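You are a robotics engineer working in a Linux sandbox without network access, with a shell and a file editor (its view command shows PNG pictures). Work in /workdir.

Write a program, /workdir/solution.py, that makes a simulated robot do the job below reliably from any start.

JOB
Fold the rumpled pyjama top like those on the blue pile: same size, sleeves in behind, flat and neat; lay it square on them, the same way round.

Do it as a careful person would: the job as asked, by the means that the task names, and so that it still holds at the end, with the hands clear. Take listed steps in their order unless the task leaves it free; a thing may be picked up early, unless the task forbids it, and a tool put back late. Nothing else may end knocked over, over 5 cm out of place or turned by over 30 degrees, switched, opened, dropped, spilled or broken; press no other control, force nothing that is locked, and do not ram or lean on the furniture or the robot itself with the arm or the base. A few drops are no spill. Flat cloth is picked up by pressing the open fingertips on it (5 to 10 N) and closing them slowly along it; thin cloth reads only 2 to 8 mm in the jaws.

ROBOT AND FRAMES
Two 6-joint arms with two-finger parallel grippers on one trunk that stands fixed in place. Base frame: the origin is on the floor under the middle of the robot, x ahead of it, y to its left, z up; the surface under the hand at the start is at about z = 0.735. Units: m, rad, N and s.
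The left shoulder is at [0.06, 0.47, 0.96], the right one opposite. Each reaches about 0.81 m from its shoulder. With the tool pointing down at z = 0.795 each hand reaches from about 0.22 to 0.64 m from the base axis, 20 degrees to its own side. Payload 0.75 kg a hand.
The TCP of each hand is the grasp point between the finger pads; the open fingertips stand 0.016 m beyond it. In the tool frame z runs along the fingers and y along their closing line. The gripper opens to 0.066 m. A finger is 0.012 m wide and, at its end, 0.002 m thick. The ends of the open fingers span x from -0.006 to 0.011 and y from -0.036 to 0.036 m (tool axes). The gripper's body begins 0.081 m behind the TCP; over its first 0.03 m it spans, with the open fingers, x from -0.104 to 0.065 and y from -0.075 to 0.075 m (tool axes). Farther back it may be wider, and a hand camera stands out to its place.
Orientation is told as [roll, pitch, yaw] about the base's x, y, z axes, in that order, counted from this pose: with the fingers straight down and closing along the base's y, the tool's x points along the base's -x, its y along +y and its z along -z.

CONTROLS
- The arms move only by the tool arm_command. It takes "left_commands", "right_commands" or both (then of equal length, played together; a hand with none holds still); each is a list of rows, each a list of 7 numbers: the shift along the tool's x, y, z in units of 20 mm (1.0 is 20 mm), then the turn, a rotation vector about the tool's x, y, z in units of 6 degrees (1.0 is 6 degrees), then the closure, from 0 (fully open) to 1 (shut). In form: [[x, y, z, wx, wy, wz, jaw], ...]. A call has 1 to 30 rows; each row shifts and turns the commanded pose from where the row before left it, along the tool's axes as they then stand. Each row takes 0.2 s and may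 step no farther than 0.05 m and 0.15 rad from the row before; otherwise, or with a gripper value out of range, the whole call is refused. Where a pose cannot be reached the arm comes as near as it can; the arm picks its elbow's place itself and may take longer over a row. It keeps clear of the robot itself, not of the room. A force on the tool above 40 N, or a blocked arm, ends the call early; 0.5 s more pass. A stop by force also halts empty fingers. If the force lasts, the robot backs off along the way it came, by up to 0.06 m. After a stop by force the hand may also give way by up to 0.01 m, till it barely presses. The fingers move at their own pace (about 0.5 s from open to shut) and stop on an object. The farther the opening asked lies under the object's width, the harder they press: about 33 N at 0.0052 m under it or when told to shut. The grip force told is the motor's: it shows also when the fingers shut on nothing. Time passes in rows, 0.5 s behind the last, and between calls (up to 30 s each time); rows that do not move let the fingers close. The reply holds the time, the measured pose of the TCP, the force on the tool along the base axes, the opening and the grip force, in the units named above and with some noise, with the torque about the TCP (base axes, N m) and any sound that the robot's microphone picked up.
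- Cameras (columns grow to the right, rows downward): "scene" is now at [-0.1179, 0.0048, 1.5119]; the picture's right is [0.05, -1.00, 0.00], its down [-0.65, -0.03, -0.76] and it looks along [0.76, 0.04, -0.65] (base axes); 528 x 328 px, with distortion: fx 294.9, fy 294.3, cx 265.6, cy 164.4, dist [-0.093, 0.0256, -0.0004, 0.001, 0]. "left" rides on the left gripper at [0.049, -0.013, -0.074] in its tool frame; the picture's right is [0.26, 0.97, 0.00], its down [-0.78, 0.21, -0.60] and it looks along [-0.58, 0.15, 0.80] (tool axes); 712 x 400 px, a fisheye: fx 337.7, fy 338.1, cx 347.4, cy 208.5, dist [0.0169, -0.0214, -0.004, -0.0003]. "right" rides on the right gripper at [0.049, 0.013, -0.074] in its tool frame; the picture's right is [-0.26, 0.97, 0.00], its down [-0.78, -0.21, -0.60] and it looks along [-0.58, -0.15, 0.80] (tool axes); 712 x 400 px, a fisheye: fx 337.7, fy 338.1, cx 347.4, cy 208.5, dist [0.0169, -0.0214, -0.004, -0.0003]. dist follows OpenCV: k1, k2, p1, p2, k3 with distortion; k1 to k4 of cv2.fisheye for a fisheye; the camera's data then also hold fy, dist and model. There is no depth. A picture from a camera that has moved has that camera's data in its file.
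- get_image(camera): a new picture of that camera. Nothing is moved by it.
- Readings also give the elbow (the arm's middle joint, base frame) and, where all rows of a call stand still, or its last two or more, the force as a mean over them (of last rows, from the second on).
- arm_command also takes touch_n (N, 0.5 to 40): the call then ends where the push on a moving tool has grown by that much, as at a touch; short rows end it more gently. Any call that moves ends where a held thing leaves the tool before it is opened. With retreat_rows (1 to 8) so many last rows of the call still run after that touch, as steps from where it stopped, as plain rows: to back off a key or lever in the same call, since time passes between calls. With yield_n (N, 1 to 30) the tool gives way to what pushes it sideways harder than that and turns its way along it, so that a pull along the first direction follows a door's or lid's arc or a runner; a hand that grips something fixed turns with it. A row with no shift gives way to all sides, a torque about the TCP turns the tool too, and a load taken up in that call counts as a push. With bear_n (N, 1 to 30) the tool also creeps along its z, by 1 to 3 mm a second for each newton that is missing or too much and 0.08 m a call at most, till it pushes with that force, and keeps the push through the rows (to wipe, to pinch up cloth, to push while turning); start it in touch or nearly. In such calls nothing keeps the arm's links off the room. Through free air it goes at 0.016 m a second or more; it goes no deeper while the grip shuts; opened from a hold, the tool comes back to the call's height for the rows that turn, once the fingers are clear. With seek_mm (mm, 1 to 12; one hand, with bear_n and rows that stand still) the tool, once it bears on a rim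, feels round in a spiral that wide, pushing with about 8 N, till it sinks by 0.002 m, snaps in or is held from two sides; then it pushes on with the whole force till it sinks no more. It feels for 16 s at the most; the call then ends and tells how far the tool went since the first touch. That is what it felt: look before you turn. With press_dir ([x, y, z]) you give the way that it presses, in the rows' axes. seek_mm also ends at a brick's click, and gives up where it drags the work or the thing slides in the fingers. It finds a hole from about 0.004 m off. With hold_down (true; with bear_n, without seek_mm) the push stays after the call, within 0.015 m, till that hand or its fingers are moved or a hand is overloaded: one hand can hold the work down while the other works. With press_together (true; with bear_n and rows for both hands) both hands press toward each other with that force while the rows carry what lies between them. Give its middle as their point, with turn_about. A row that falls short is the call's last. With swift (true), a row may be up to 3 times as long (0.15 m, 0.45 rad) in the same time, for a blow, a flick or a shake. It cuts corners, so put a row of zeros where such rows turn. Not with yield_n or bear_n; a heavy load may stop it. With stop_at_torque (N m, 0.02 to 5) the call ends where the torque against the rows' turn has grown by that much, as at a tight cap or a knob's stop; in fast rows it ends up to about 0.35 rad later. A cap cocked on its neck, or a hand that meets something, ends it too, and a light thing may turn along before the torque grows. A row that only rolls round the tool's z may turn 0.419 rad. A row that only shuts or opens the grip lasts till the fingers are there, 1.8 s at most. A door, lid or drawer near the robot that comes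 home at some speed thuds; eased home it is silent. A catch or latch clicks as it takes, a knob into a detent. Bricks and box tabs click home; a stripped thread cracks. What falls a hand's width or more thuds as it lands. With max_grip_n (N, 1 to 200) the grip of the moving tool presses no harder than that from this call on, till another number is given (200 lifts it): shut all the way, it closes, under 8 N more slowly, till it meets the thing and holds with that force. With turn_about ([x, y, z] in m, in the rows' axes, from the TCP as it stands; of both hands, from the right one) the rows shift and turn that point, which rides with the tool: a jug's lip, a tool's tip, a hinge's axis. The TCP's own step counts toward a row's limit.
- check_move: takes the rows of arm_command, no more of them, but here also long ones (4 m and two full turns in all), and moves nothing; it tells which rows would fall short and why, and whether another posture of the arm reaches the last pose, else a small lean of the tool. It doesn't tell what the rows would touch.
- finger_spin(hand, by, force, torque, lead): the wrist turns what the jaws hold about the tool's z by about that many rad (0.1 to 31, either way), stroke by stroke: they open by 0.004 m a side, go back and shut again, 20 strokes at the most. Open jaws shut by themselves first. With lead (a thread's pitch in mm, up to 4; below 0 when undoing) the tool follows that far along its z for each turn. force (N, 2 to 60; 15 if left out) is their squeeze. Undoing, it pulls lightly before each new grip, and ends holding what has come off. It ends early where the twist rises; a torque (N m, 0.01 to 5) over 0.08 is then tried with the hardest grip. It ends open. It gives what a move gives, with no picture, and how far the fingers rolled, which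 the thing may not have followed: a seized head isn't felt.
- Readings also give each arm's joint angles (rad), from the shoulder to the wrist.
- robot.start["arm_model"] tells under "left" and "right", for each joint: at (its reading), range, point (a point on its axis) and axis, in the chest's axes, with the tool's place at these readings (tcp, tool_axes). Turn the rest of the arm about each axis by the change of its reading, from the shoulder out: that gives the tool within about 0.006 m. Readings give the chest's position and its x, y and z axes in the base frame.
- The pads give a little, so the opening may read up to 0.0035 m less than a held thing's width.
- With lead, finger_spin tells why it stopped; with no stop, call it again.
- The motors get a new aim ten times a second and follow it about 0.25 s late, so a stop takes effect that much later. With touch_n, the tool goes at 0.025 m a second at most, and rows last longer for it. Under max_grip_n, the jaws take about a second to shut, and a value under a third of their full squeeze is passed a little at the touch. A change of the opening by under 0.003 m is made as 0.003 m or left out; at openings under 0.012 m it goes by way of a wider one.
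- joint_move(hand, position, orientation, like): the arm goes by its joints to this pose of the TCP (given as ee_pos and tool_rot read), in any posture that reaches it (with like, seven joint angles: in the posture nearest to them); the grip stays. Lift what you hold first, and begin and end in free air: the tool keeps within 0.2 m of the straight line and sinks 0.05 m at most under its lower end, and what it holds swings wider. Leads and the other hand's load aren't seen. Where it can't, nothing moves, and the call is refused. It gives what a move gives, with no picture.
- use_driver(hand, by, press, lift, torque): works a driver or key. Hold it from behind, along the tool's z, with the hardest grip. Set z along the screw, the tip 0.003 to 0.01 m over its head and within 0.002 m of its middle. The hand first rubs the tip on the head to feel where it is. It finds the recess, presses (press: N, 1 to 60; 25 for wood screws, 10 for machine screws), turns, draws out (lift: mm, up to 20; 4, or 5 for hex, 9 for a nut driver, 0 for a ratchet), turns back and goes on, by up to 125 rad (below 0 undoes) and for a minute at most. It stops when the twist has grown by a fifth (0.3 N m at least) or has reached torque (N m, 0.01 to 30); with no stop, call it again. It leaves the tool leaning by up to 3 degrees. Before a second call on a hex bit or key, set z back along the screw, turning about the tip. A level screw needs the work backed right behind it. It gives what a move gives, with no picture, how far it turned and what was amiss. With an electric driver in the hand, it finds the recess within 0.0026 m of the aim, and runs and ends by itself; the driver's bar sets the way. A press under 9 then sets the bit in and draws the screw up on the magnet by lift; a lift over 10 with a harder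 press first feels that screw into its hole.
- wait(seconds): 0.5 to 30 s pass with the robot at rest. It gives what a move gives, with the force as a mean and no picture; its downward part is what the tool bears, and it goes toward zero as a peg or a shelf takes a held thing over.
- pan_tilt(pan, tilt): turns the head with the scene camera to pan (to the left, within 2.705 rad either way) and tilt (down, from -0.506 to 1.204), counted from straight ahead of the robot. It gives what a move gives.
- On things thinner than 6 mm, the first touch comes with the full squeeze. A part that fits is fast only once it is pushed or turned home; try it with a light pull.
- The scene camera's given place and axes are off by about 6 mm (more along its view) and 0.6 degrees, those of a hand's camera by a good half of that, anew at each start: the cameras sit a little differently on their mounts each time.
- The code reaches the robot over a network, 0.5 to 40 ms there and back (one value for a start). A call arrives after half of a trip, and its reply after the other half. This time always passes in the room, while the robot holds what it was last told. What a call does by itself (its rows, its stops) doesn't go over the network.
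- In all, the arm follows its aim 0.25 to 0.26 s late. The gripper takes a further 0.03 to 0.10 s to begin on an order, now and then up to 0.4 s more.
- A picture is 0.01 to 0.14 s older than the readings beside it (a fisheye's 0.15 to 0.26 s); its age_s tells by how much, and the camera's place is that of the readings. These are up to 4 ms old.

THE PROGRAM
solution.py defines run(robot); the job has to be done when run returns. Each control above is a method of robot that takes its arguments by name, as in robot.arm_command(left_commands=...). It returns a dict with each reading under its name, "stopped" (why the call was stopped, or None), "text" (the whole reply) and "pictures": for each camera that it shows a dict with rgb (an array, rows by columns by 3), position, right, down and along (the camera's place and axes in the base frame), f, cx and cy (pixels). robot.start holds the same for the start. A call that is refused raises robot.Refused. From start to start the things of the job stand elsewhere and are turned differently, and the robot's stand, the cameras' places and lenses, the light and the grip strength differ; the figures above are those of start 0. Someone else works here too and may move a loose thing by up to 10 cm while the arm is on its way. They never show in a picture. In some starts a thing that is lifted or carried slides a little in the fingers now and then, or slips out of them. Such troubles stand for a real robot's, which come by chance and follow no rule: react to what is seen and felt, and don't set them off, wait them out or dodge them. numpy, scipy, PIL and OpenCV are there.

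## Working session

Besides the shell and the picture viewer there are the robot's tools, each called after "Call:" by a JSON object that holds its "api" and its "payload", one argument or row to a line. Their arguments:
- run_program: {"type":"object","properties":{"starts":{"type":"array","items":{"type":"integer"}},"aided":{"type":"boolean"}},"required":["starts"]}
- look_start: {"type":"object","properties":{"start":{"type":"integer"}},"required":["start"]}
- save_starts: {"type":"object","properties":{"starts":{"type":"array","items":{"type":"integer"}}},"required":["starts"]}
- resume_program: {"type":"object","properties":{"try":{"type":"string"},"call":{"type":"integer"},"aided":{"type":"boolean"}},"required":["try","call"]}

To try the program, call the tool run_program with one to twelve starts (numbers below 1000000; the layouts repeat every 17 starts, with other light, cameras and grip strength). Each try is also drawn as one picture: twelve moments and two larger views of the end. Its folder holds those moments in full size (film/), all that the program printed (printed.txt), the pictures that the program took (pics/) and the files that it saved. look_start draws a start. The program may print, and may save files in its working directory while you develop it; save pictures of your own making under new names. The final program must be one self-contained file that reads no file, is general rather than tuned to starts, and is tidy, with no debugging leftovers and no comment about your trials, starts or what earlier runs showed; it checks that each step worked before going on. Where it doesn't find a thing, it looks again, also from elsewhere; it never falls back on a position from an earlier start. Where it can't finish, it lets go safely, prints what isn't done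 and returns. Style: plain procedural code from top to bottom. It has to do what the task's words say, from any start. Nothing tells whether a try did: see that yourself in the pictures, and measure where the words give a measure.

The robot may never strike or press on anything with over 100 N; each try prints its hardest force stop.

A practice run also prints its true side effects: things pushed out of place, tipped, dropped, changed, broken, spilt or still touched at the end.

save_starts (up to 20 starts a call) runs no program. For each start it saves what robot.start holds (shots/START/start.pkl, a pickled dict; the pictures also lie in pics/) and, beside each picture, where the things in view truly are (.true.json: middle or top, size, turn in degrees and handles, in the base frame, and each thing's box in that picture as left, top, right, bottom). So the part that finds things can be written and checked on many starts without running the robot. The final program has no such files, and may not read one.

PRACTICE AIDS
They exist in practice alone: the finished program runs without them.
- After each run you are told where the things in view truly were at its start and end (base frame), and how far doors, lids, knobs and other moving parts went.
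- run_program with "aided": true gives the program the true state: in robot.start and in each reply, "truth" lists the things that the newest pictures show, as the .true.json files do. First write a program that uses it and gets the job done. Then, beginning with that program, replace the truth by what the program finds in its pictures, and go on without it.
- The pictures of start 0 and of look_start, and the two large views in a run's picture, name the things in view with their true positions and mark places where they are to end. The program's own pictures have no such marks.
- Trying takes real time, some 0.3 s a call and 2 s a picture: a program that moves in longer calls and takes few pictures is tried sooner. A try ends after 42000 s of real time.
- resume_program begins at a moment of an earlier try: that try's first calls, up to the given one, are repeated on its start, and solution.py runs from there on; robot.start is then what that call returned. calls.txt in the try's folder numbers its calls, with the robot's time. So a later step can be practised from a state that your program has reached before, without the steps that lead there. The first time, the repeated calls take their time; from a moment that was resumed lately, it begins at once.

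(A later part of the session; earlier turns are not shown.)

```bash
cd /workdir/dev; cat p1_core.py
```

```text
"""Spread a rumpled pyjama top, fold it like those on the pile and lay it on them."""
import cv2
import numpy as np
from scipy import ndimage, optimize
from scipy.spatial.transform import Rotation

HANDS = ("left", "right")
SIDE = {"left": 1.0, "right": -1.0}
OTHER = {"left": "right", "right": "left"}
SHOULDER = {"left": np.array([0.06, 0.47, 0.96]), "right": np.array([0.06, -0.47, 0.96])}
TOOL_DOWN = np.diag([-1.0, 1.0, -1.0])
UP = np.array([0.0, 0.0, 1.0])
FINGERTIP = np.array([0.0025, 0.0, 0.016])      # between the ends of the fingers, in the tool's axes
TOOL_LENGTH = 0.2       # wrist to TCP
ARM_LENGTH = 0.606      # shoulder to wrist
LEAST_BEND = 0.244      # half of what the elbow is kept bent
LEAST_RISE = 0.2        # of the upper arm
TCP_REACH = 0.765
MOST_ROLL = 2.88        # of the last joint
CHEST_FRONT = 0.25      # the hands have to stay ahead of this
FULL_OPENING = 0.066
TABLE_Z = 0.735

CELL = 0.002            # the map of the table: rows run along x, columns along y
MAP_X = np.arange(0.16, 0.92, CELL)
MAP_Y = np.arange(-0.50, 0.66, CELL)
MAP_XY = np.stack(np.meshgrid(MAP_X, MAP_Y, indexing="ij"), axis=-1)

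state = {}


# ---------------------------------------------------------------- geometry

def unit(v):
    return np.asarray(v, float) / (np.linalg.norm(v) + 1e-12)


def heading(v):
    return np.arctan2(v[1], v[0])


def direction(angle):
    return np.array([np.cos(angle), np.sin(angle)])


def wrap(angle):
    return (angle + np.pi) % (2 * np.pi) - np.pi


def at(xy, z):
    return np.array([xy[0], xy[1], z])


def arm_heading(hand, point):
    return heading(np.asarray(point)[:2] - SHOULDER[hand][:2])


def tool_axes(hand, point, angles):
    """The tool's axes from its outward tilt, sideways lean and twist, all counted from the arm's own plane."""
    tilt, lean, twist = angles
    turn = Rotation.from_euler("z", arm_heading(hand, point)) * Rotation.from_euler("YXZ", [-tilt, lean, twist])
    return turn.as_matrix() @ TOOL_DOWN


def tool_angles(hand, point, axes):
    turn = Rotation.from_euler("z", -arm_heading(hand, point)) * Rotation.from_matrix(axes @ TOOL_DOWN)
    return turn.as_euler("YXZ") * [-1, 1, 1]


def posture(hand, point, tilt, lean):
    """How much farther out the wrist could go, and how far it bends down from the forearm."""
    offset = point - SHOULDER[hand]
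    out = np.hypot(np.hypot(offset[0], offset[1]) - TOOL_LENGTH * np.sin(tilt) * np.cos(lean), TOOL_LENGTH * np.sin(lean))
    rise = offset[2] + TOOL_LENGTH * np.cos(tilt) * np.cos(lean)
    stretch, slope = np.hypot(out, rise), np.arctan2(rise, out)
    forearm = slope - np.arccos(np.minimum(stretch / ARM_LENGTH, 1.0))
    return ARM_LENGTH * np.cos(np.maximum(LEAST_BEND, LEAST_RISE - slope)) - stretch, forearm + np.pi / 2 - tilt


def possible_tilts(hand, point, lean):
    """The tilts at which neither the elbow nor the wrist is nearly straight."""
    tilts = np.arange(-0.9, 2.3, 0.002)
    spare, bend = posture(hand, point, tilts, lean)
    return tilts[(spare >= 0) & (np.hypot(bend, lean) >= 0.25) & (bend >= 0) & (bend <= 2.1)]


def within_reach(hand, point, angles):
    """The nearest pose that the arm takes with ease and without winding up its wrist."""
    offset = point - SHOULDER[hand]
    for reach in np.arange(TCP_REACH, 0.7, -0.002):
        point = SHOULDER[hand] + offset * min(1.0, reach / np.linalg.norm(offset))
        if len(possible_tilts(hand, point, 0.0)):
            break
    for lean in np.linspace(angles[1], 0.0, 41):
        tilts = possible_tilts(hand, point, lean)
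        if len(tilts):
            break
    tilt = np.clip(angles[0], tilts[0], tilts[-1]) if len(tilts) else angles[0]
    bend = posture(hand, point, tilt, lean)[1]
    wound = np.arctan2(np.sin(lean) * np.cos(bend), np.sin(bend)) + lean / 2
    return point, np.array([tilt, lean, np.clip(angles[2], -MOST_ROLL - wound, MOST_ROLL - wound)])


def tilted(tilt):
    return np.array([tilt, 0.0, 0.0])


def leaning(hand, point, yaw, lean):
    """The angles of a tool that is turned by yaw and whose fingers then lean along a level vector, by its length."""
    turn = Rotation.from_rotvec([lean[1], -lean[0], 0.0]) * Rotation.from_euler("z", yaw)
    return tool_angles(hand, point, turn.as_matrix() @ TOOL_DOWN)


# ---------------------------------------------------------------- motion

def measured(hand):
    reading = state["reading"]
    turn = Rotation.from_euler("xyz", reading[hand + "_tool_rot"]).as_matrix()
    return np.array(reading[hand + "_ee_pos"]), turn @ TOOL_DOWN


def aim_as_measured(hand):
    point, axes = measured(hand)
    state["aim"][hand] = (point, tool_angles(hand, point, axes))


def place(hand):
    return state["aim"][hand][0]


def angles_of(hand):
    return state["aim"][hand][1]


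def holding(hand, thickness=0.0006):
    return state["jaw"][hand] == 1.0 and thickness < state["reading"][hand + "_width"] < 0.025


def closure(opening):
    return 1.0 - opening / FULL_OPENING


def arm_angles(hand, point, angles):
    """How steeply the upper arm rises, and how much more steeply the forearm does."""
    wrist = point - TOOL_LENGTH * tool_axes(hand, point, angles)[:, 2] - SHOULDER[hand]
    half_bend = np.arccos(min(np.linalg.norm(wrist) / ARM_LENGTH, 1.0))
    return np.array([np.arctan2(wrist[2], np.hypot(wrist[0], wrist[1])) + half_bend, -2 * half_bend])


def with_lead(hand, point, angles):
    """The pose to command for this one: the shoulder and the elbow sag, and lag by their friction the way they turn."""
    axes, (upper, bend), ways = tool_axes(hand, point, angles), arm_angles(hand, point, angles), state["ways"][hand]
    ahead = at(direction(arm_heading(hand, point - TOOL_LENGTH * axes[:, 2])), 0.0)
    out = ARM_LENGTH / 2 * (np.cos(upper) + np.cos(upper + bend))
    elbow = SHOULDER[hand] + ARM_LENGTH / 2 * (np.cos(upper) * ahead + np.sin(upper) * UP)
    for joint, lead in ((elbow, 0.007 + 0.01 * ways[1]), (SHOULDER[hand], 0.058 * out - 0.007 + (0.012 + 0.022 * out) * ways[0])):
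        turn = Rotation.from_rotvec(lead * np.cross(ahead, UP)).as_matrix()
        point, axes = joint + turn @ (point - joint), turn @ axes
    return point, axes


def rows_for(paths, pressing):
    """The rows that take the hands through their paths; a step that the lead makes too long is split."""
    rows = {hand: [] for hand in paths}
    for waypoints in zip(*paths.values()):
        steps = {}
        for hand, (point, angles, jaw) in zip(paths, waypoints):
            start, axes = with_lead(hand, *state["aim"][hand])
            if not pressing:
                turning = arm_angles(hand, point, angles) - arm_angles(hand, *state["aim"][hand])
                state["ways"][hand] = np.clip(state["ways"][hand] + turning / 0.003, -1, 1)
            state["aim"][hand], state["jaw"][hand] = (point, angles), jaw
            end, end_axes = with_lead(hand, point, angles)
            steps[hand] = axes.T @ (end - start), Rotation.from_matrix(axes.T @ end_axes).as_rotvec()
        parts = 1 + int(max(max(np.linalg.norm(shift) / 0.0499, np.linalg.norm(turn) / 0.149) for shift, turn in steps.values()))
        for hand, (shift, turn) in steps.items():
            for part in range(parts):
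                row = np.hstack([Rotation.from_rotvec(-turn * part / parts).apply(shift) / 0.02, turn / np.radians(6)]) / parts
                rows[hand].append(row.tolist() + [float(state["jaw"][hand])])
    return rows


def play(paths, **options):
    """Run through the (point, angles, closure) of the hands' paths, a row for each; True if all were run."""
    rows = rows_for(paths, "bear_n" in options)
    for first in range(0, max(map(len, rows.values())), 30):
        commands = {hand + "_commands": rows[hand][first:first + 30] for hand in paths}
        reply = state["reading"] = state["robot"].arm_command(**commands, **options)
        if reply["stopped"] or "out of reach" in reply["text"]:
            for hand in paths:
                aim_as_measured(hand)
                state["ways"][hand] = np.full(2, -0.8)      # no lead: the commanded pose is now the measured one
            return False
    if "bear_n" in options:
        for hand in paths:
            state["aim"][hand] = (at(place(hand), measured(hand)[0][2]), angles_of(hand))
    return True


def follow(*legs, step=0.047, rest=0, **options):
    """Move through waypoints; each leg maps a hand to (point, angles) or (point, angles, closure)."""
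    hands = [hand for hand in HANDS if any(hand in leg for leg in legs)]
    last = {hand: np.hstack([*state["aim"][hand], state["jaw"][hand]]) for hand in hands}
    paths = {hand: [] for hand in hands}
    for leg in legs:
        fine, effort = {}, np.zeros(60)
        for hand in hands:
            goal = last[hand].copy()
            if hand in leg:
                goal[:4 + len(leg[hand])] = np.hstack(leg[hand])
            fine[hand] = np.linspace(last[hand], goal, 61)
            for row in fine[hand][1:]:
                row[:3], row[3:6] = within_reach(hand, row[:3], row[3:6])
            turns = Rotation.from_matrix([tool_axes(hand, row[:3], row[3:6]) for row in fine[hand]])
            effort = np.max([effort, np.linalg.norm(np.diff(fine[hand][:, :3], axis=0), axis=1) / step,
                             (turns[:-1].inv() * turns[1:]).magnitude() / 0.135], axis=0)
            last[hand] = fine[hand][-1]
        effort = np.append(0.0, np.cumsum(effort + 1e-6))
        for mark in np.linspace(0, effort[-1], int(np.ceil(effort[-1])) + 1)[1:]:
            for hand in hands:
                row = np.array([np.interp(mark, effort, column) for column in fine[hand].T])
                paths[hand].append((row[:3], row[3:6], float(np.clip(row[6], 0, 1))))
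    return play({hand: path + path[-1:] * rest for hand, path in paths.items()}, **options)


def take_bearings(hands):
    """Count the next moves from where the hands have really come to rest."""
    for hand in hands:
        state["aim"][hand] = (measured(hand)[0], angles_of(hand))


def settle(hands):
    """Move on by what the hands still lack of their aims."""
    goals = {hand: state["aim"][hand] for hand in hands}
    take_bearings(hands)
    if max(np.linalg.norm(place(hand) - goals[hand][0]) for hand in hands) > 0.004:
        follow(goals)


def rise(hands, height):
    """Go up; a stop on the way is only the joints' friction, so go on after it."""
    goals = {hand: (place(hand) + height * UP, angles_of(hand)) for hand in hands}
    if not follow(goals):
        follow(goals)


def set_jaws(hands, *closures, **options):
    """One row for each closure, with the hands standing still."""
    return play({hand: [(*state["aim"][hand], jaw) for jaw in closures] for hand in hands}, **options)


def parked(hand):
    return np.array([0.24, SIDE[hand] * 0.50, 1.03]), tilted(0.3), 0.0


def park(hands=HANDS):
    for _ in range(3):
        if all(np.linalg.norm(place(hand) - parked(hand)[0]) < 0.04 for hand in hands):
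            return
        follow({hand: parked(hand) for hand in hands}, rest=1)
        for hand in hands:
            aim_as_measured(hand)


def turn_head(pan, tilt):
    if state.get("head") != (pan, tilt):
        state["reading"] = state["robot"].pan_tilt(pan=pan, tilt=tilt)
        state["head"] = (pan, tilt)


# ---------------------------------------------------------------- pictures

def picture(camera):
    pic = dict(state["robot"].get_image(camera=camera)["pictures"][camera])
    pic["camera"] = camera
    if camera == "scene":
        pic["given"] = dict(pic)
        pic = remounted(pic, state["mount"])
    return pic


def remounted(pic, error):
    """The picture with its camera turned and shifted on its mount."""
    axes = camera_axes(pic["given"])
    right, down, along = Rotation.from_rotvec(error[:3]).as_matrix() @ axes
    return dict(pic, right=right, down=down, along=along, position=pic["given"]["position"] + error[3:] @ axes)


def add_sighting(pic, seen, found):
    """Correct the scene camera's mount with a point that it saw at one place and a hand found at another."""
    state["sightings"].append((pic, project(pic, seen), found))

    def misfit(error):
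        pixels = [(project(remounted(view, error), point) - pixel) / 1.5 for view, pixel, point in state["sightings"]]
        return np.hstack([*pixels, error[:3] / 0.012, error[3:] / 0.007])
    state["mount"] = optimize.least_squares(misfit, state["mount"], loss="soft_l1", x_scale=0.01).x


def camera_axes(pic):
    return np.stack([pic["right"], pic["down"], pic["along"]])


def project(pic, points):
    """Pixels (column, row) of points in the base frame."""
    local = (np.asarray(points, float) - pic["position"]) @ camera_axes(pic).T
    x, y, z = local[..., 0], local[..., 1], local[..., 2]
    k = pic["dist"]
    if pic["model"] == "fisheye":
        radius = np.hypot(x, y) + 1e-9
        angle = np.minimum(np.arctan2(radius, z), 1.4)
        scale = angle * (1 + k[0] * angle ** 2 + k[1] * angle ** 4 + k[2] * angle ** 6 + k[3] * angle ** 8) / radius
        u, v = x * scale, y * scale
    else:
        x, y = x / np.maximum(z, 1e-3), y / np.maximum(z, 1e-3)
        r2 = np.minimum(x * x + y * y, 2.0)
        scale = 1 + k[0] * r2 + k[1] * r2 ** 2 + k[4] * r2 ** 3
        u = x * scale + 2 * k[2] * x * y + k[3] * (r2 + 2 * x * x)
        v = y * scale + k[2] * (r2 + 2 * y * y) + 2 * k[3] * x * y
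    return np.stack([pic["f"] * u + pic["cx"], pic["fy"] * v + pic["cy"]], axis=-1)


def sample(pic, image, points, outside=0.0):
    """The image's values at the pixels of an array of points."""
    pixels = project(pic, points).astype(np.float32)
    shape = pixels.shape[:-1]
    pixels = pixels.reshape(shape[0], -1, 2)
    values = cv2.remap(image.astype(np.float32), pixels[..., 0], pixels[..., 1], cv2.INTER_LINEAR,
                       borderValue=outside)
    return values.reshape(shape + image.shape[2:])


def map_points(z):
    return np.dstack([MAP_XY, np.full(MAP_XY.shape[:2], z)])


def hues(pic):
    """Blue against red and against green, as logarithms, and the brightness."""
    rgb = cv2.GaussianBlur(pic["rgb"].astype(np.float32), (0, 0), 0.7 if pic["camera"] == "scene" else 1.3) + 4
    return np.log(rgb[..., 2] / rgb[..., 0]), np.log(rgb[..., 2] / rgb[..., 1]), rgb.mean(axis=2)


def learn_table_colour(pic):
    """Each camera has its own colour cast; the bare table serves as its grey card."""
    values = sample(pic, np.dstack(hues(pic)), map_points(TABLE_Z)[80:280:3, 130:500:3]).reshape(-1, 3)
    values = values[values[:, 2] > 0.6 * np.percentile(values[:, 2], 90)]
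    warm = values[values[:, 0] < np.percentile(values[:, 0], 20) + 0.12]
    state["cast"][pic["camera"]] = np.median(warm[:, :2], axis=0)


def blueness(pic):
    """About 0 on the table, the wall and the mat, 0.5 on the cloth's outline and 1 on the cloth."""
    red, green, _ = hues(pic)
    cast = state["cast"][pic["camera"]]
    return np.minimum((red - cast[0]) / 0.92, (green - cast[1] - 0.05) / 0.43)


def lit_pixels(pic):
    """All but the robot's own black parts and deep shade."""
    light = hues(pic)[2]
    return ndimage.binary_erosion(light > 0.28 * np.percentile(light, 90), iterations=1 if pic["camera"] == "scene" else 4)


def cloth_pixels(pic):
    blue = blueness(pic)
    sure = ndimage.binary_opening(blue > 0.68, np.ones((2, 2)))
    shaded = ndimage.binary_opening(blue > 0.46, np.ones((3, 3)))
    return ndimage.binary_dilation(sure, iterations=25, mask=shaded)


def largest(mask):
    labels, count = ndimage.label(mask)
    return labels == 1 + np.argmax(np.bincount(labels.ravel())[1:]) if count else mask
```

```bash
cd /workdir/dev; cat p2_table.py p2_zfit.py
```

```text
# ---------------------------------------------------------------- the table and the pile

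PILE_SIZE = np.array([0.229, 0.189])    # along and across a folded top
SEEN_SIZE = np.array([0.212, 0.177])    # the same between the edges that the camera makes out
NECKLINE = 0.012                        # from the tips of the collar to the mean of that edge
OUTLINE_STEPS = np.outer([0.06, 0.075, 0.06, 0.075], np.linspace(-1, 1, 7))
PILE_TOP = TABLE_Z + 0.042
THICKNESS = 0.013                       # of the freshly folded top


def pile_top():
    return PILE_TOP + THICKNESS * state["stacked"]


def table_picture(pan=0.1):
    turn_head(pan, 0.85)
    return picture("scene")


def cloth_map(pic, z):
    """Where the plane at height z looks blue, prints and creases included."""
    points = map_points(z)
    blue = sample(pic, blueness(pic), points)
    sure = ndimage.binary_opening(blue > 0.72, np.ones((3, 3))) & (MAP_XY[..., 0] > state.get("edge", 0.0) - 0.03)
    mask = ndimage.binary_dilation(sure, iterations=6, mask=blue > 0.52)
    holes, count = ndimage.label(ndimage.binary_fill_holes(mask) & ~mask)
    small = np.bincount(holes.ravel()) < 0.007 / CELL ** 2
    return mask | (small[holes] & (holes > 0)), blue


def print_map(mask, blue):
    """The pale print within the cloth."""
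    return ndimage.binary_erosion(mask, iterations=5) & (blue < 0.62)


def find_front_edge(pic):
    red, _, light = (sample(pic, layer, map_points(TABLE_Z))[:, 140:330] for layer in hues(pic))
    bare = (np.abs(red - state["cast"]["scene"][0]) < 0.2) & (light > 0.5 * np.median(light))
    return MAP_X[np.argmax(bare.mean(axis=1) > 0.5)]


def box_coordinates(centre, angle, points=MAP_XY):
    offset = points - centre
    return offset @ direction(angle), offset @ direction(angle + np.pi / 2)


def beyond_folded_top(along, across):
    return np.maximum(np.abs(along) - PILE_SIZE[0] / 2, np.abs(across) - PILE_SIZE[1] / 2)


def find_pile(pic, near=None):
    """Middle of the pile's top and the heading of its collar: a blue rectangle with the print on one half."""
    mask, blue = cloth_map(pic, pile_top())
    layers = [layer[::2, ::2].astype(np.float32) for layer in (mask, print_map(mask, blue))]
    grid = np.stack(np.meshgrid(*[np.arange(-45, 46) * 2 * CELL] * 2, indexing="ij"), axis=-1)
    best = (-np.inf,)
    angles, allowed = np.radians(np.arange(0, 360, 5)), 1.0
    if near:
        angles = near["angle"] + np.radians(np.arange(-30, 31, 1.5))
        allowed = np.linalg.norm(MAP_XY[::2, ::2] - near["centre"], axis=-1) < 0.12
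    for angle in angles:
        along, across = box_coordinates(0.0, angle, grid)
        outside = beyond_folded_top(along, across)
        rim, band = (outside < 0) & (outside > -0.025), (outside > 0.008) & (outside < 0.03)
        spot = np.abs(along + 0.05) + np.abs(across) < 0.05
        kernels = rim / rim.sum() - band / band.sum(), spot / spot.sum()
        score = allowed * sum(cv2.filter2D(layer, -1, kernel.astype(np.float32), borderType=cv2.BORDER_CONSTANT)
                              for layer, kernel in zip(layers, kernels))
        row, column = np.unravel_index(score.argmax(), score.shape)
        best = max(best, (score.max(), MAP_X[2 * row], MAP_Y[2 * column], wrap(angle)))
    return {"score": best[0], "centre": np.array(best[1:3]), "angle": best[3]}


def way_out(mask, inner, angle):
    """How far it is from a spot on the cloth to its outline, along a heading."""
    along, across = box_coordinates(inner, angle, MAP_XY[mask])
    return np.median([np.max(along[np.abs(across - way) < 0.003], initial=-0.1) for way in np.linspace(-0.012, 0.012, 5)])


def outline_of(pic, box, top):
    """How far the pile and what lies on it reach from the box's middle lines: toward the collar, left, back and right."""
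    mask = cloth_map(pic, top - 0.004)[0] & cloth_map(pic, TABLE_Z + 0.012)[0]
    labels, _ = ndimage.label(ndimage.binary_opening(mask, np.ones((3, 3))))
    mask = mask & (labels == labels.flat[np.linalg.norm(MAP_XY - box["centre"], axis=-1).argmin()])
    return np.array([[way_out(mask, box["centre"] + step * direction(angle + np.pi / 2), angle) for step in steps]
                     for angle, steps in zip(box["angle"] + np.arange(4) * np.pi / 2, OUTLINE_STEPS)])


def fitted_to_outline(pic, pile):
    """The pile's place taken from its edges, where these are all in view."""
    for _ in range(2):
        reach = outline_of(pic, pile, pile_top())
        ahead, left, back, right = reach.mean(axis=1)
        size = np.array([ahead + back + NECKLINE, left + right])
        if (np.abs(size - SEEN_SIZE) > 0.03).any():
            break
        turn = np.mean([np.polyfit(steps, side, 1)[0] for steps, side in zip(OUTLINE_STEPS[1:], reach[1:])])
        shift = (ahead + NECKLINE - back) * direction(pile["angle"]) + (left - right) * direction(pile["angle"] + np.pi / 2)
        pile = dict(pile, centre=pile["centre"] + shift / 2, angle=pile["angle"] - turn, size=size)
    return pile


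def pile_shadow(pic, pile, z, margin):
    """The part of the plane at height z that the pile hides from the camera."""
    hidden = np.zeros(MAP_XY.shape[:2], bool)
    eye = pic["position"]
    for level in np.linspace(TABLE_Z, pile_top(), 4):
        seen = eye[:2] + (MAP_XY - eye[:2]) * (eye[2] - level) / (eye[2] - z)
        hidden |= beyond_folded_top(*box_coordinates(pile["centre"], pile["angle"], seen)) < margin
    return hidden


def find_right_limit(pic):
    """The left end of the small things that stand to the right: they differ sharply from their surroundings."""
    light = np.clip(sample(pic, hues(pic)[2], map_points(TABLE_Z)), 0, 255).astype(np.uint8)
    around = cv2.medianBlur(light, 21).astype(float)
    busy = ndimage.uniform_filter((np.abs(light - around) > 0.2 * around).astype(float), 7) > 0.3
    busy &= ~ndimage.binary_dilation(cloth_map(pic, TABLE_Z)[0], iterations=12)
    busy &= (np.abs(MAP_XY[..., 0] - state["edge"] - 0.22) < 0.2) & (MAP_XY[..., 1] < 0)
    return max(MAP_XY[busy][:, 1], default=MAP_Y[0])


def locate_pile(pic):
    """Look for the pile near its last place, then anywhere; True if it was found."""
    for near in (state["pile"], None):
        pile = find_pile(pic, near)
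        note('pile', pile)
        if pile["score"] > (0.6 if state["stacked"] else 0.8):
            state["pile"] = fitted_to_outline(pic, pile)
            note('fine', state["pile"])
            return True
    return False


def view_of(pic, thickness=0.004):
    """The outline of the loose top in a picture of the table, and its print; None if it doesn't show."""
    z = TABLE_Z + 0.001 + thickness / 2
    mask, blue = cloth_map(pic, TABLE_Z + thickness)
    mask &= cloth_map(pic, TABLE_Z + 0.002)[0]
    hidden = pile_shadow(pic, state["pile"], z, 0.012)
    mask = largest(ndimage.binary_opening(mask & ~hidden, np.ones((3, 3))))
    if mask.sum() * CELL ** 2 < 0.008:
        return None
    return {"pic": pic, "mask": mask, "print": print_map(mask, blue), "hidden": hidden, "z": z}


def second_look(view):
    """A new picture from where the view was taken, to be laid over it."""
    return dict(view["pic"], rgb=picture("scene")["rgb"])


def right_end(pile):
    return pile["centre"][1] - PILE_SIZE / 2 @ np.abs(direction(np.pi / 2 - pile["angle"]))


def survey(thickness=0.004):
    """With the hands out of the way, find the pile, the free lane beside it and the loose top."""
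    park()
    for pan in (0.1, 0.4, -0.2):
        pic = table_picture(pan)
        first = remounted(state.setdefault("first_picture", pic), state["mount"])
        state["edge"] = max(find_front_edge(first), CHEST_FRONT)
        view = (locate_pile(pic) or state["pile"]) and view_of(pic, thickness)
        if view:
            state["lane"] = (find_right_limit(first), right_end(state["pile"]))
            return view
    return None


# ---------------------------------------------------------------- the shape of the top

LENGTH, BODY, FOLD_LINE = 0.42, 0.155, 0.087      # BODY and FOLD_LINE are counted from the middle
COLLAR_RIGHT = -np.pi / 2
NEAR, FAR = -1, 1       # the sides of a top whose collar points to the right
PRINT_SPOT = (0.0, -0.152)
# One half of the outline, as (to the left, toward the collar) from the nape, with the name of the stretch before it.
OPEN_SHAPE = [((0.0, 0.0), ""), ((0.03, 0.002), "neck"), ((0.05, 0.012), "neck"), ((0.065, 0.0), "neck"),
              ((0.145, -0.036), "shoulder"), ((0.245, -0.098), "sleeve"), ((0.193, -0.178), "sleeve"),
              ((BODY, -0.165), "sleeve"), ((BODY, -LENGTH), "side"), ((0.0, -LENGTH), "hem")]
STRIP_SHAPE = OPEN_SHAPE[:4] + [((FOLD_LINE, -0.014), "shoulder"), ((FOLD_LINE, -LENGTH), "side"), ((0.0, -LENGTH), "hem")]


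def on_top(fit, points):
    """Table positions of points given as (to the left, toward the collar) from the nape."""
    axes = np.stack([direction(fit["angle"] + np.pi / 2), direction(fit["angle"])])
    return fit["nape"] + (np.asarray(points) * fit["scale"]) @ axes


def in_top(fit, points):
    along, across = box_coordinates(fit["nape"], fit["angle"], points)
    return np.stack([across, along], axis=-1) / fit["scale"]


def lookup(layer, points):
    cells = (np.asarray(points) - MAP_XY[0, 0]) / CELL
    return ndimage.map_coordinates(np.asarray(layer, float), np.moveaxis(cells, -1, 0), order=1, mode="nearest")


def depth_in(mask):
    """The distance from the outline: above 0 inside, below 0 outside."""
    return CELL * ndimage.gaussian_filter(ndimage.distance_transform_edt(mask) - ndimage.distance_transform_edt(~mask), 1)


def half_shape(side, folded):
    return STRIP_SHAPE if side in folded else OPEN_SHAPE


def outline_samples(folded):
    """Points along the outline of a top with these sides folded in, their outward normals and their (name, side)."""
    points, normals, names = [], [], []
    for side in (1, -1):
        shape = half_shape(side, folded)
        for (start, _), (end, name) in zip(shape, shape[1:]):
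            edge = np.subtract(end, start)
            count = int(np.ceil(np.linalg.norm(edge) / 0.008))
            for share in (np.arange(count) + 0.5) / count:
                points.append((start + share * edge) * [side, 1])
                normals.append(unit([-edge[1], edge[0]]) * [side, 1])
                names.append((name, side))
    return np.array(points), np.array(normals), names


def rough_fits(mask, folded, angles):
    """The best place of the shape for each angle, as (score, angle, nape)."""
    polygon = [(side * a, b + 0.2) for side in (1, -1) for (a, b), _ in half_shape(side, folded)[::side]]
    image, step = mask[::2, ::2].astype(np.float32), 2 * CELL
    for angle in angles:
        corners = on_top({"nape": 0.0, "angle": angle, "scale": 1.0}, polygon) / step + 75
        inside = cv2.fillPoly(np.zeros((151, 151), np.uint8), [np.round(corners[:, ::-1]).astype(np.int32)], 1)
        depth = ndimage.distance_transform_edt(inside) - ndimage.distance_transform_edt(1 - inside)
        kernel = np.clip(depth / 2, -1, 1) * np.clip(2 - np.abs(depth) / 3, 0, 1) + 0.3 * inside
        score = cv2.filter2D(image, -1, kernel.astype(np.float32), borderType=cv2.BORDER_CONSTANT)
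        row, column = np.unravel_index(score.argmax(), score.shape)
        yield score.max(), angle, MAP_XY[2 * row, 2 * column] + 0.2 * direction(angle)


def fit_top(mask, folded, near_angle, leeway=0.53):
    """Where the top lies, and for each (name, side) how much of that stretch of its outline shows."""
    angles = near_angle + np.arange(-leeway, leeway, 0.088)
    depth = depth_in(mask)
    points, normals, names = outline_samples(folded)

    def as_fit(values):
        return {"nape": values[:2], "angle": values[2], "scale": 1 + [0.02, 0.06] * np.tanh(values[3:])}

    def showing(values, tolerance):
        inner, rim, outer = (lookup(depth, on_top(as_fit(values), points + way * normals)) for way in (-0.008, 0, 0.008))
        return (np.abs(rim) < tolerance) & (inner - outer > 0.009)

    fits = []
    for _, angle, nape in sorted(rough_fits(mask, folded, angles), key=lambda fit: -fit[0])[:6]:
        values = np.array([*nape, angle, 0.0, 0.0])
        for tolerance in (0.02, 0.012, 0.008):
            rim = points[showing(values, tolerance)]
            values = optimize.least_squares(
                lambda v: np.hstack([lookup(depth, on_top(as_fit(v), rim)) / 0.004, 2 * v[3:]]),
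                values, loss="soft_l1", x_scale=[0.01, 0.01, 0.05, 1, 1], max_nfev=15).x
        shown = showing(values, np.array([0.022 if name == "side" else 0.013 for name, _ in names]))
        parts = {part: np.mean([seen for seen, name in zip(shown, names) if name == part]) for part in set(names)}
        fits.append(dict(as_fit(values), score=showing(values, 0.008).mean(), shows=parts, folded=folded))
    return max(fits, key=lambda fit: fit["score"])


def collar_middle(mask, fit):
    """How far to the left of the fitted nape the collar lies: its two tips stand out from the outline."""
    def reach(across):
        points = np.stack(np.meshgrid(across, np.arange(-0.04, 0.04, 0.001), indexing="ij"), axis=-1)
        return 0.001 * lookup(mask, on_top(fit, points)).sum(axis=1)
    ways = np.arange(-0.045, 0.046, 0.001)
    score = sum(np.clip(reach(ways + tip) - reach(ways + tip + beside), -0.01, 0.01)
                for tip in (-0.051, 0.051) for beside in (-0.02, -0.01, 0.01, 0.02))
    return ways[ndimage.gaussian_filter(score, 2).argmax()]


def beside_collar(mask, fit):
    """How far the cloth reaches from the middle of the collar to the near side and to the far side."""
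    spot = on_top(fit, (collar_middle(mask, fit), -0.06))
    return [way_out(mask, spot, fit["angle"] + side * np.pi / 2) for side in (NEAR, FAR)]


def tip_of(mask, way):
    """The cloth's farthest point in a direction, and the middle of the cloth around that point."""
    cloth = MAP_XY[mask]
    tip = cloth[np.argmax(cloth @ way)]
    return tip, cloth[np.linalg.norm(cloth - tip, axis=1) < 0.045].mean(axis=0)


def face_up(view, fit):
    near = np.linalg.norm(in_top(fit, MAP_XY[view["print"]]) - PRINT_SPOT, axis=1) < 0.05
    return near.sum() * CELL ** 2 > 0.0001
```

```bash
cd /workdir/dev; cat p3_air.py p4_pinch.py
```

```text
# ---------------------------------------------------------------- shaking out the heap

REACHING = tilted(1.25)
DIAGONAL = 0.495        # from a cuff to the opposite corner of the hem


def hang_pose(hand, z):
    return np.array([0.4, 0.05 if hand == "left" else -0.1, z]), tilted(1.4)


def ready_pose(hand, z):
    return np.array([0.38, SIDE[hand] * 0.16, z]), tilted(1.1), 0.0


def grab(hand, spot, z):
    """Shut the fingers on loose cloth with their tips at this height and lift it a little; True if they hold it."""
    point = at(spot, z + FINGERTIP[2])
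    angles = within_reach(hand, point + 0.05 * UP, tilted(0.0))[1]
    follow({hand: (point + 0.13 * UP, angles)}, {hand: (point + 0.03 * UP, angles)}, {hand: (point, angles)})
    set_jaws([hand], 0.35, 0.7, 1.0)
    rise([hand], 0.15)
    if not holding(hand):
        set_jaws([hand], 0.0)
    return holding(hand)


def pick_heap():
    """Take a shallow hold in the middle of whatever lies there; the hand that has it, or None."""
    for height in (0.027, 0.01, 0.001):
        view = survey(0.006 + height)
        if view is None:
            continue
        depth = ndimage.distance_transform_edt(view["mask"])
        spot = MAP_XY[np.unravel_index(depth.argmax(), depth.shape)]
        hand = "left" if np.linalg.norm(spot - SHOULDER["left"][:2]) < 0.7 or spot[1] > 0 else "right"
        if grab(hand, spot, TABLE_Z + height):
            return hand
    return None


def before_pile(pic, points, margin):
    """Which points the camera sees with the pile behind them."""
    eye, pile = pic["position"], state["pile"]
    behind = eye[:2] + (points - eye)[..., :2] * (eye[2] - PILE_TOP) / np.maximum(eye[2] - points[..., 2:], 0.001)
    return beyond_folded_top(*box_coordinates(pile["centre"], pile["angle"], behind)) < margin


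def lowest_in_scene(holder):
    """Roughly where the lower end of what hangs from the hand is; None if nothing shows."""
    turn_head(0.0, 0.52)
    pic = picture("scene")
    drop, aside = np.meshgrid(np.arange(0, 0.66, 0.002), np.arange(-0.14, 0.14, 0.002), indexing="ij")
    grid = measured(holder)[0] + np.dstack([np.zeros(drop.shape), aside, -drop])
    blue = ndimage.binary_closing(sample(pic, cloth_pixels(pic), grid) > 0.5, iterations=4)
    labels, _ = ndimage.label(blue & ~before_pile(pic, grid, 0.06))
    upper = labels[20:80]
    if not upper.any():
        return None
    cloth = labels == np.bincount(upper[upper > 0]).argmax()
    last = np.flatnonzero(cloth.any(axis=1))[-1]
    return at(grid[last - 3:last + 1][cloth[last - 3:last + 1]].mean(axis=0), grid[last, 0, 2])


def lowest_from_hand(hand, tip, back, under, width, height):
    """Point the fingers at the tip, or so far under it; the camera's place, and the lowest cloth in a window there."""
    point = tip
    for _ in range(3):
        point = tip - under * UP - back * tool_axes(hand, *within_reach(hand, point, REACHING))[:, 2]
    follow({hand: (at(point, max(point[2], 0.86)), REACHING, 0.0)}, rest=1)
    pic = picture(hand)
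    up, across = np.meshgrid(np.arange(-height, height, 0.001), np.arange(-width, width, 0.001), indexing="ij")
    grid = tip + up[..., None] * UP + across[..., None] * np.cross(UP, unit((tip - pic["position"]) * [1, 1, 0]))
    red, green, light = hues(pic)
    red, green = red - state["cast"][hand][0], green - state["cast"][hand][1]
    blue = ndimage.binary_opening((red > 0.42) & (green > 0.36 * red) & (light > 11), np.ones((5, 5)))
    labels, _ = ndimage.label((sample(pic, blue, grid) > 0.5) & ~before_pile(pic, grid, 0.13))
    cloth = (np.bincount(labels.ravel()) > 60)[labels] & (labels > 0)
    if not cloth.any():
        return pic["position"], None
    first = np.argmax(cloth.any(axis=1))
    low = cloth & (up < up[first, 0] + 0.012)
    labels, _ = ndimage.label(low)
    end = grid[labels == labels[first].max()]
    return pic["position"], at(end.mean(axis=0), grid[first, 0, 2])


def find_lowest(holder):
    """The lowest tip of what hangs from the holder, as the free hand sees it from above, from below and from close by."""
    hand, tip = OTHER[holder], lowest_in_scene(holder)
    if tip is None or not holding(holder):
        return None
    for _ in range(4):
        upper, seen = lowest_from_hand(hand, tip, 0.13, -0.005, 0.13, 0.1)
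        level, tip = tip[2], tip + 0.1 * UP if seen is None else seen
        if abs(tip[2] - level) < 0.025:
            break
    else:
        return None
    lower, seen = lowest_from_hand(hand, tip, 0.1, 0.06, 0.035, 0.055)
    if seen is not None:
        share = np.linalg.lstsq(np.column_stack([tip - upper, lower - seen]), lower - upper, rcond=None)[0][0]
        tip = upper + np.clip(share, 0.6, 1.55) * (tip - upper)
    seen = lowest_from_hand(hand, tip, 0.05, 0.01, 0.025, 0.03)[1]
    return tip if seen is None else seen


def hands_apart():
    return np.linalg.norm(measured("left")[0] - measured("right")[0])


def take_lowest(holder):
    """With the free hand, take the lowest tip of what hangs from the holder; the length between them, or None."""
    hand = OTHER[holder]
    for depth, beyond in ((0.024, -0.006), (0.03, -0.02), (0.036, 0.006)):
        state["reading"] = state["robot"].wait(seconds=1.0)
        tip = find_lowest(holder)
        if tip is None:
            return None
        grip = tip + depth * UP + beyond * measured(hand)[1][:, 2]
        take_bearings([hand])
        follow({hand: (grip - (depth + 0.016) * UP, REACHING)}, {hand: (grip, REACHING)}, step=0.03)
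        settle([hand])
        set_jaws([hand], 1.0)
        if holding(hand):
            return hands_apart()
        follow({hand: (grip - 0.05 * UP, REACHING, 0.0)}, {hand: ready_pose(hand, grip[2] - 0.03)})
    return None


def abreast(x, y, z, gap, tilt):
    """Both hands side by side, gap apart."""
    return {hand: (np.array([x, y + SIDE[hand] * gap / 2, z]), tilted(tilt)) for hand in HANDS}


def hand_over(giver, length):
    """Let go with one hand, so that the cloth swings down clear of the other and then hangs from it."""
    taker = OTHER[giver]
    follow(abreast(0.43, 0.0, 1.3, 0.85 * length, 1.3))
    set_jaws([giver], 0.0)
    follow({giver: (place(giver) + [-0.04, SIDE[giver] * 0.08, 0.0], angles_of(giver))},
           {giver: ready_pose(giver, 1.08), taker: hang_pose(taker, 1.5)})
    return taker


def let_go(hands=HANDS, back=0.0):
    """Open the hands, draw the fingers back along their length and rise."""
    set_jaws(hands, 0.5)
    if back:
        follow({hand: (place(hand) - back * measured(hand)[1][:, 2], angles_of(hand)) for hand in hands}, step=0.025)
    rise(hands, 0.09 - back)


def put_down():
    """Lower whatever the hands hold onto the free part of the table and let go."""
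    holders = [hand for hand in HANDS if holding(hand)]
    if holders:
        poses = abreast(state["edge"] + 0.2, np.mean(state["lane"]), TABLE_Z + 0.1,
                        min(hands_apart(), 0.3) * (len(holders) - 1), 0.5)
        follow({hand: (at(pose[0], max(place(hand)[2], 1.28)), tilted(1.0)) if hand in holders else parked(hand)
                for hand, pose in poses.items()}, {hand: poses[hand] for hand in holders})
        set_jaws(holders, 0.0)
        rise(holders, 0.12)


def hanging_widths():
    """How wide the top is a little below the hands that stretch it, and farther down."""
    pic, middle = table_picture(), (measured("left")[0] + measured("right")[0]) / 2
    drop, aside = np.meshgrid([0.11, 0.2], np.arange(-0.25, 0.25, 0.002), indexing="ij")
    lines = middle + np.dstack([np.full(drop.shape, 0.02), aside, -drop])
    widths = 0.002 * sample(pic, ndimage.binary_fill_holes(cloth_pixels(pic)), lines).sum(axis=1)
    note('hanging', *widths)
    return widths


def shake_out():
    """Hang the top from its lowest tips in turn till it hangs wide between two far ends; their distance, or None."""
    holder = pick_heap()
    if holder is None:
        return None
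    follow({holder: hang_pose(holder, 1.4), OTHER[holder]: ready_pose(OTHER[holder], 1.12)})
    for turn in range(6):
        length = take_lowest(holder)
        if length is None:
            break
        if length > 0.36 and turn:
            gap = min(length + 0.06, DIAGONAL)
            follow(abreast(0.5, -0.04, 1.22, gap, 1.2), rest=2)
            if hanging_widths()[1] > 0.08:
                return gap
        holder = hand_over(holder, length)
    put_down()
    return None


# ---------------------------------------------------------------- pinching cloth off the table

WIGGLE = 0.0012         # a row that only shuts the grip would wait for the fingers
PRESS_DRIFT = 0.003     # the soft arm gives way outward when it presses
APART = 0.18            # the lean that makes room for two hands close together
TWO_LAYERS, BOTH_HALVES = 0.0022, 0.0048    # the least that these read in the jaws, pinched into a ridge


def tip_pose(hand, spot, height, yaw, lean):
    """The pose that puts the fingertips at this height over the spot, leaning more than asked if it has to."""
    tips, lean = at(spot, TABLE_Z + height), np.array(lean, float)
    point = tips + FINGERTIP[2] * UP
    while (unit(lean) @ direction(arm_heading(hand, tips)) > 0.65 and np.linalg.norm(lean) < 0.8 + 2 * height
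           and posture(hand, point, *leaning(hand, tips, yaw, lean)[:2])[0] < 0):
        lean += 0.02 * unit(lean)
    angles = within_reach(hand, point, leaning(hand, tips, yaw, lean))[1]
    return tips - tool_axes(hand, tips, angles) @ FINGERTIP, angles


def plan_grip(hand, spot, closing, opening, leeway, facing=None, dip=0.0):
    """The most upright grip that closes along a heading, the fingertip on that side lower by the angle `dip`; or None."""
    point, radial = at(spot, TABLE_Z + 0.035), arm_heading(hand, spot)
    facing, least = (radial, 0.0) if facing is None else (facing, APART)
    grips = []
    for miss in np.linspace(-leeway, leeway, 11):
        yaw, out = facing + wrap(2 * (closing + miss + np.pi / 2 - facing)) / 2, direction(closing + miss)
        for pitch in np.arange(least, 0.81, 0.02) if np.cos(yaw - radial) > 0 else -np.arange(least, 0.55, 0.02):
            lean = pitch * direction(yaw) - dip * out
            angles = leaning(hand, point, yaw, lean)
            if posture(hand, point, *angles[:2])[0] > 0.008 and abs(angles[2]) < MOST_ROLL:
                grips.append({"spot": np.array(spot), "yaw": yaw, "lean": lean, "out": out, "dip": dip,
                              "opening": opening, "cost": pitch ** 2 + miss ** 2})
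                break
    return min(grips, key=lambda grip: grip["cost"], default=None)


def plan_edge_grip(hand, inner, out, opening, leeway, facing=None, dip=0.0):
    """A grip with one fingertip on the inner spot and the other beyond the cloth's edge, toward the heading `out`."""
    grip = plan_grip(hand, inner + opening / 2 * direction(out), out, opening, leeway, facing, dip)
    return grip and dict(grip, spot=inner + opening / 2 * grip["out"], inner=inner)


def grip_pose(hand, grip, height, shift=0.0):
    return tip_pose(hand, grip["spot"] + shift, height, grip["yaw"], grip["lean"])


def find_again(pic, view, spot, expected=(0.0, 0.0), span=35):
    """How far from its place in the view a picture shows the cloth around a spot (within span mm of the expected)."""
    wide = np.stack(np.meshgrid(*[np.arange(-85 - span, 86 + span) * 0.001] * 2, indexing="ij"), axis=-1)
    near = wide[span:-span, span:-span]
    points = np.dstack([spot + expected + near, np.full(near.shape[:2], view["z"])])
    blue = sample(pic, blueness(pic), points)
    usable = (sample(pic, lit_pixels(pic), points) > 0.9) & (points[..., 0] > state["edge"] + 0.01)
    usable &= lookup(ndimage.binary_dilation(view["hidden"], iterations=8), points[..., :2]) < 0.5
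    seen = usable * ((blue > 0.6) * 1.0 - (blue < 0.25)) * np.exp(-(near ** 2).sum(axis=-1) / 0.08 ** 2)
    known = np.clip(lookup(depth_in(view["mask"]), spot + wide) / 0.004, -1, 1)
    shifts = wide[85:-85, 85:-85]
    score = cv2.matchTemplate(known.astype(np.float32), seen.astype(np.float32), cv2.TM_CCORR)
    score -= 300 * ((shifts / (0.001 * span)) ** 2).sum(axis=-1)
    best = np.unravel_index(score.argmax(), score.shape)
    return expected - shifts[best] if score[best] > 0.75 * np.abs(seen).sum() else None


def hover(grips, view):
    """Bring the hands over their spots and correct these with the hands' own cameras; False if the cloth has moved."""
    follow({hand: (*grip_pose(hand, grip, 0.13), closure(grip["opening"])) for hand, grip in grips.items()},
           {hand: grip_pose(hand, grip, 0.045) for hand, grip in grips.items()}, rest=1)
    offsets = {hand: find_again(picture(hand), view, grip["spot"]) for hand, grip in grips.items()}
    if any(offset is None for offset in offsets.values()):
        return False
    steep = [hand for hand, grip in grips.items() if np.linalg.norm(grip["lean"]) < 0.38]      # a shallow view counts for less
    for hand, grip in grips.items():
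        grip["offset"] = offsets[hand] if hand in steep else 0.3 * offsets[hand] + 0.6 * sum(offsets[other] for other in steep)
        add_sighting(view["pic"], at(grip["spot"], view["z"]), at(grip["spot"] + grip["offset"], view["z"]))
        grip["spot"] = grip["spot"] + grip["offset"]
    take_bearings(grips)
    return True


def closing_pose(hand, grip, z, share):
    """The pose with this share of the opening left. To scoop, the inner fingertip stays and the outer one runs along the table."""
    scoop, half = grip.get("scoop", 0.0), grip["opening"] / 2
    dip = grip["dip"] + scoop * (1 - share)
    shift = -PRESS_DRIFT * direction(arm_heading(hand, grip["spot"])) - (scoop > 0) * (1 - share) * half * grip["out"]
    height = z - TABLE_Z - half * (grip["dip"] - share * dip)
    return tip_pose(hand, grip["spot"] + shift, height, grip["yaw"], grip["lean"] - (dip - grip["dip"]) * grip["out"])


def scooping(grips):
    return any("scoop" in grip for grip in grips.values())


def set_down(grips, z):
    """Set the open fingertips down on cloth at height z."""
    follow(*[{hand: (*closing_pose(hand, grip, z + height, 1.0), closure(grip["opening"])) for hand, grip in grips.items()}
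             for height in (0.028, -0.001)], step=0.016)


def press_and_close(grips, z):
    """Press the fingertips on the cloth and close them slowly."""
    steps, force = (9, 5.0) if scooping(grips) else (6, 7.0)
    paths = {hand: [] for hand in grips}
    for row, share in enumerate([1.0] * 4 + [*np.linspace(1, 0.3 * 6 / steps, steps), 0.0]):
        for hand, grip in grips.items():
            point, angles = closing_pose(hand, grip, z - 0.001, share)
            paths[hand].append((point + WIGGLE * measured(hand)[1][:, 0] * (share < 1 and row % 2), angles, closure(share * grip["opening"])))
    down = unit(sum(-measured(hand)[1][2] for hand in grips))
    if not play(paths, bear_n=force, press_dir=[float(v) for v in down]):
        if state["reading"]["stopped"] and len(grips) > 1:
            follow({hand: (place(hand) + 0.01 * UP, angles_of(hand), closure(grip["opening"])) for hand, grip in grips.items()})
        else:
            set_jaws(grips, 1.0)


def pinch(grips, view, wanted=TWO_LAYERS, needed=0.0006):
    """Pinch the cloth, once more where less than wanted is caught; let go and rise if it is still less than needed."""
    if None not in grips.values() and hover(grips, view):
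        set_down(grips, view["z"])
        for some in [{hand: grip} for hand, grip in grips.items()] if scooping(grips) else [grips]:
            press_and_close(some, view["z"])
        for hand, grip in grips.items():
            if not holding(hand, wanted):
                follow({hand: (place(hand) + 0.003 * UP, angles_of(hand), min(state["jaw"][hand], closure(0.015)))})
                if "inward" in grip:
                    grip.update(spot=grip["spot"] + grip["inward"], inner=grip["inner"] + grip["inward"])
                set_down({hand: grip}, view["z"])
                press_and_close({hand: grip}, view["z"])
        if all(holding(hand, needed) for hand in grips):
            for hand, grip in grips.items():
                grip["spot"] = (measured(hand)[0] + measured(hand)[1] @ FINGERTIP)[:2]
            return True
    let_go(grips)
    return False


def wipe_off(ways, length):
    """Open the leading finger away from the held ends and draw the other over them, which lays them out; then rise."""
    def pose(hand, ahead, up, opening):
        point, angles = within_reach(hand, place(hand) + at(ahead * ways[hand], up), angles_of(hand))
        slope = abs(tool_axes(hand, point, angles)[2, 1])
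        return point + slope * (opening - 0.02) / 2 * UP, angles, closure(opening)
    follow(*[{hand: pose(hand, *step) for hand in ways}
             for step in ((0.002, 0.0, 0.02), (0.004, 0.0, 0.022), (0.026, 0.002, 0.05), (length, 0.012, 0.05))], step=0.014)
    rise(ways, 0.08)
```

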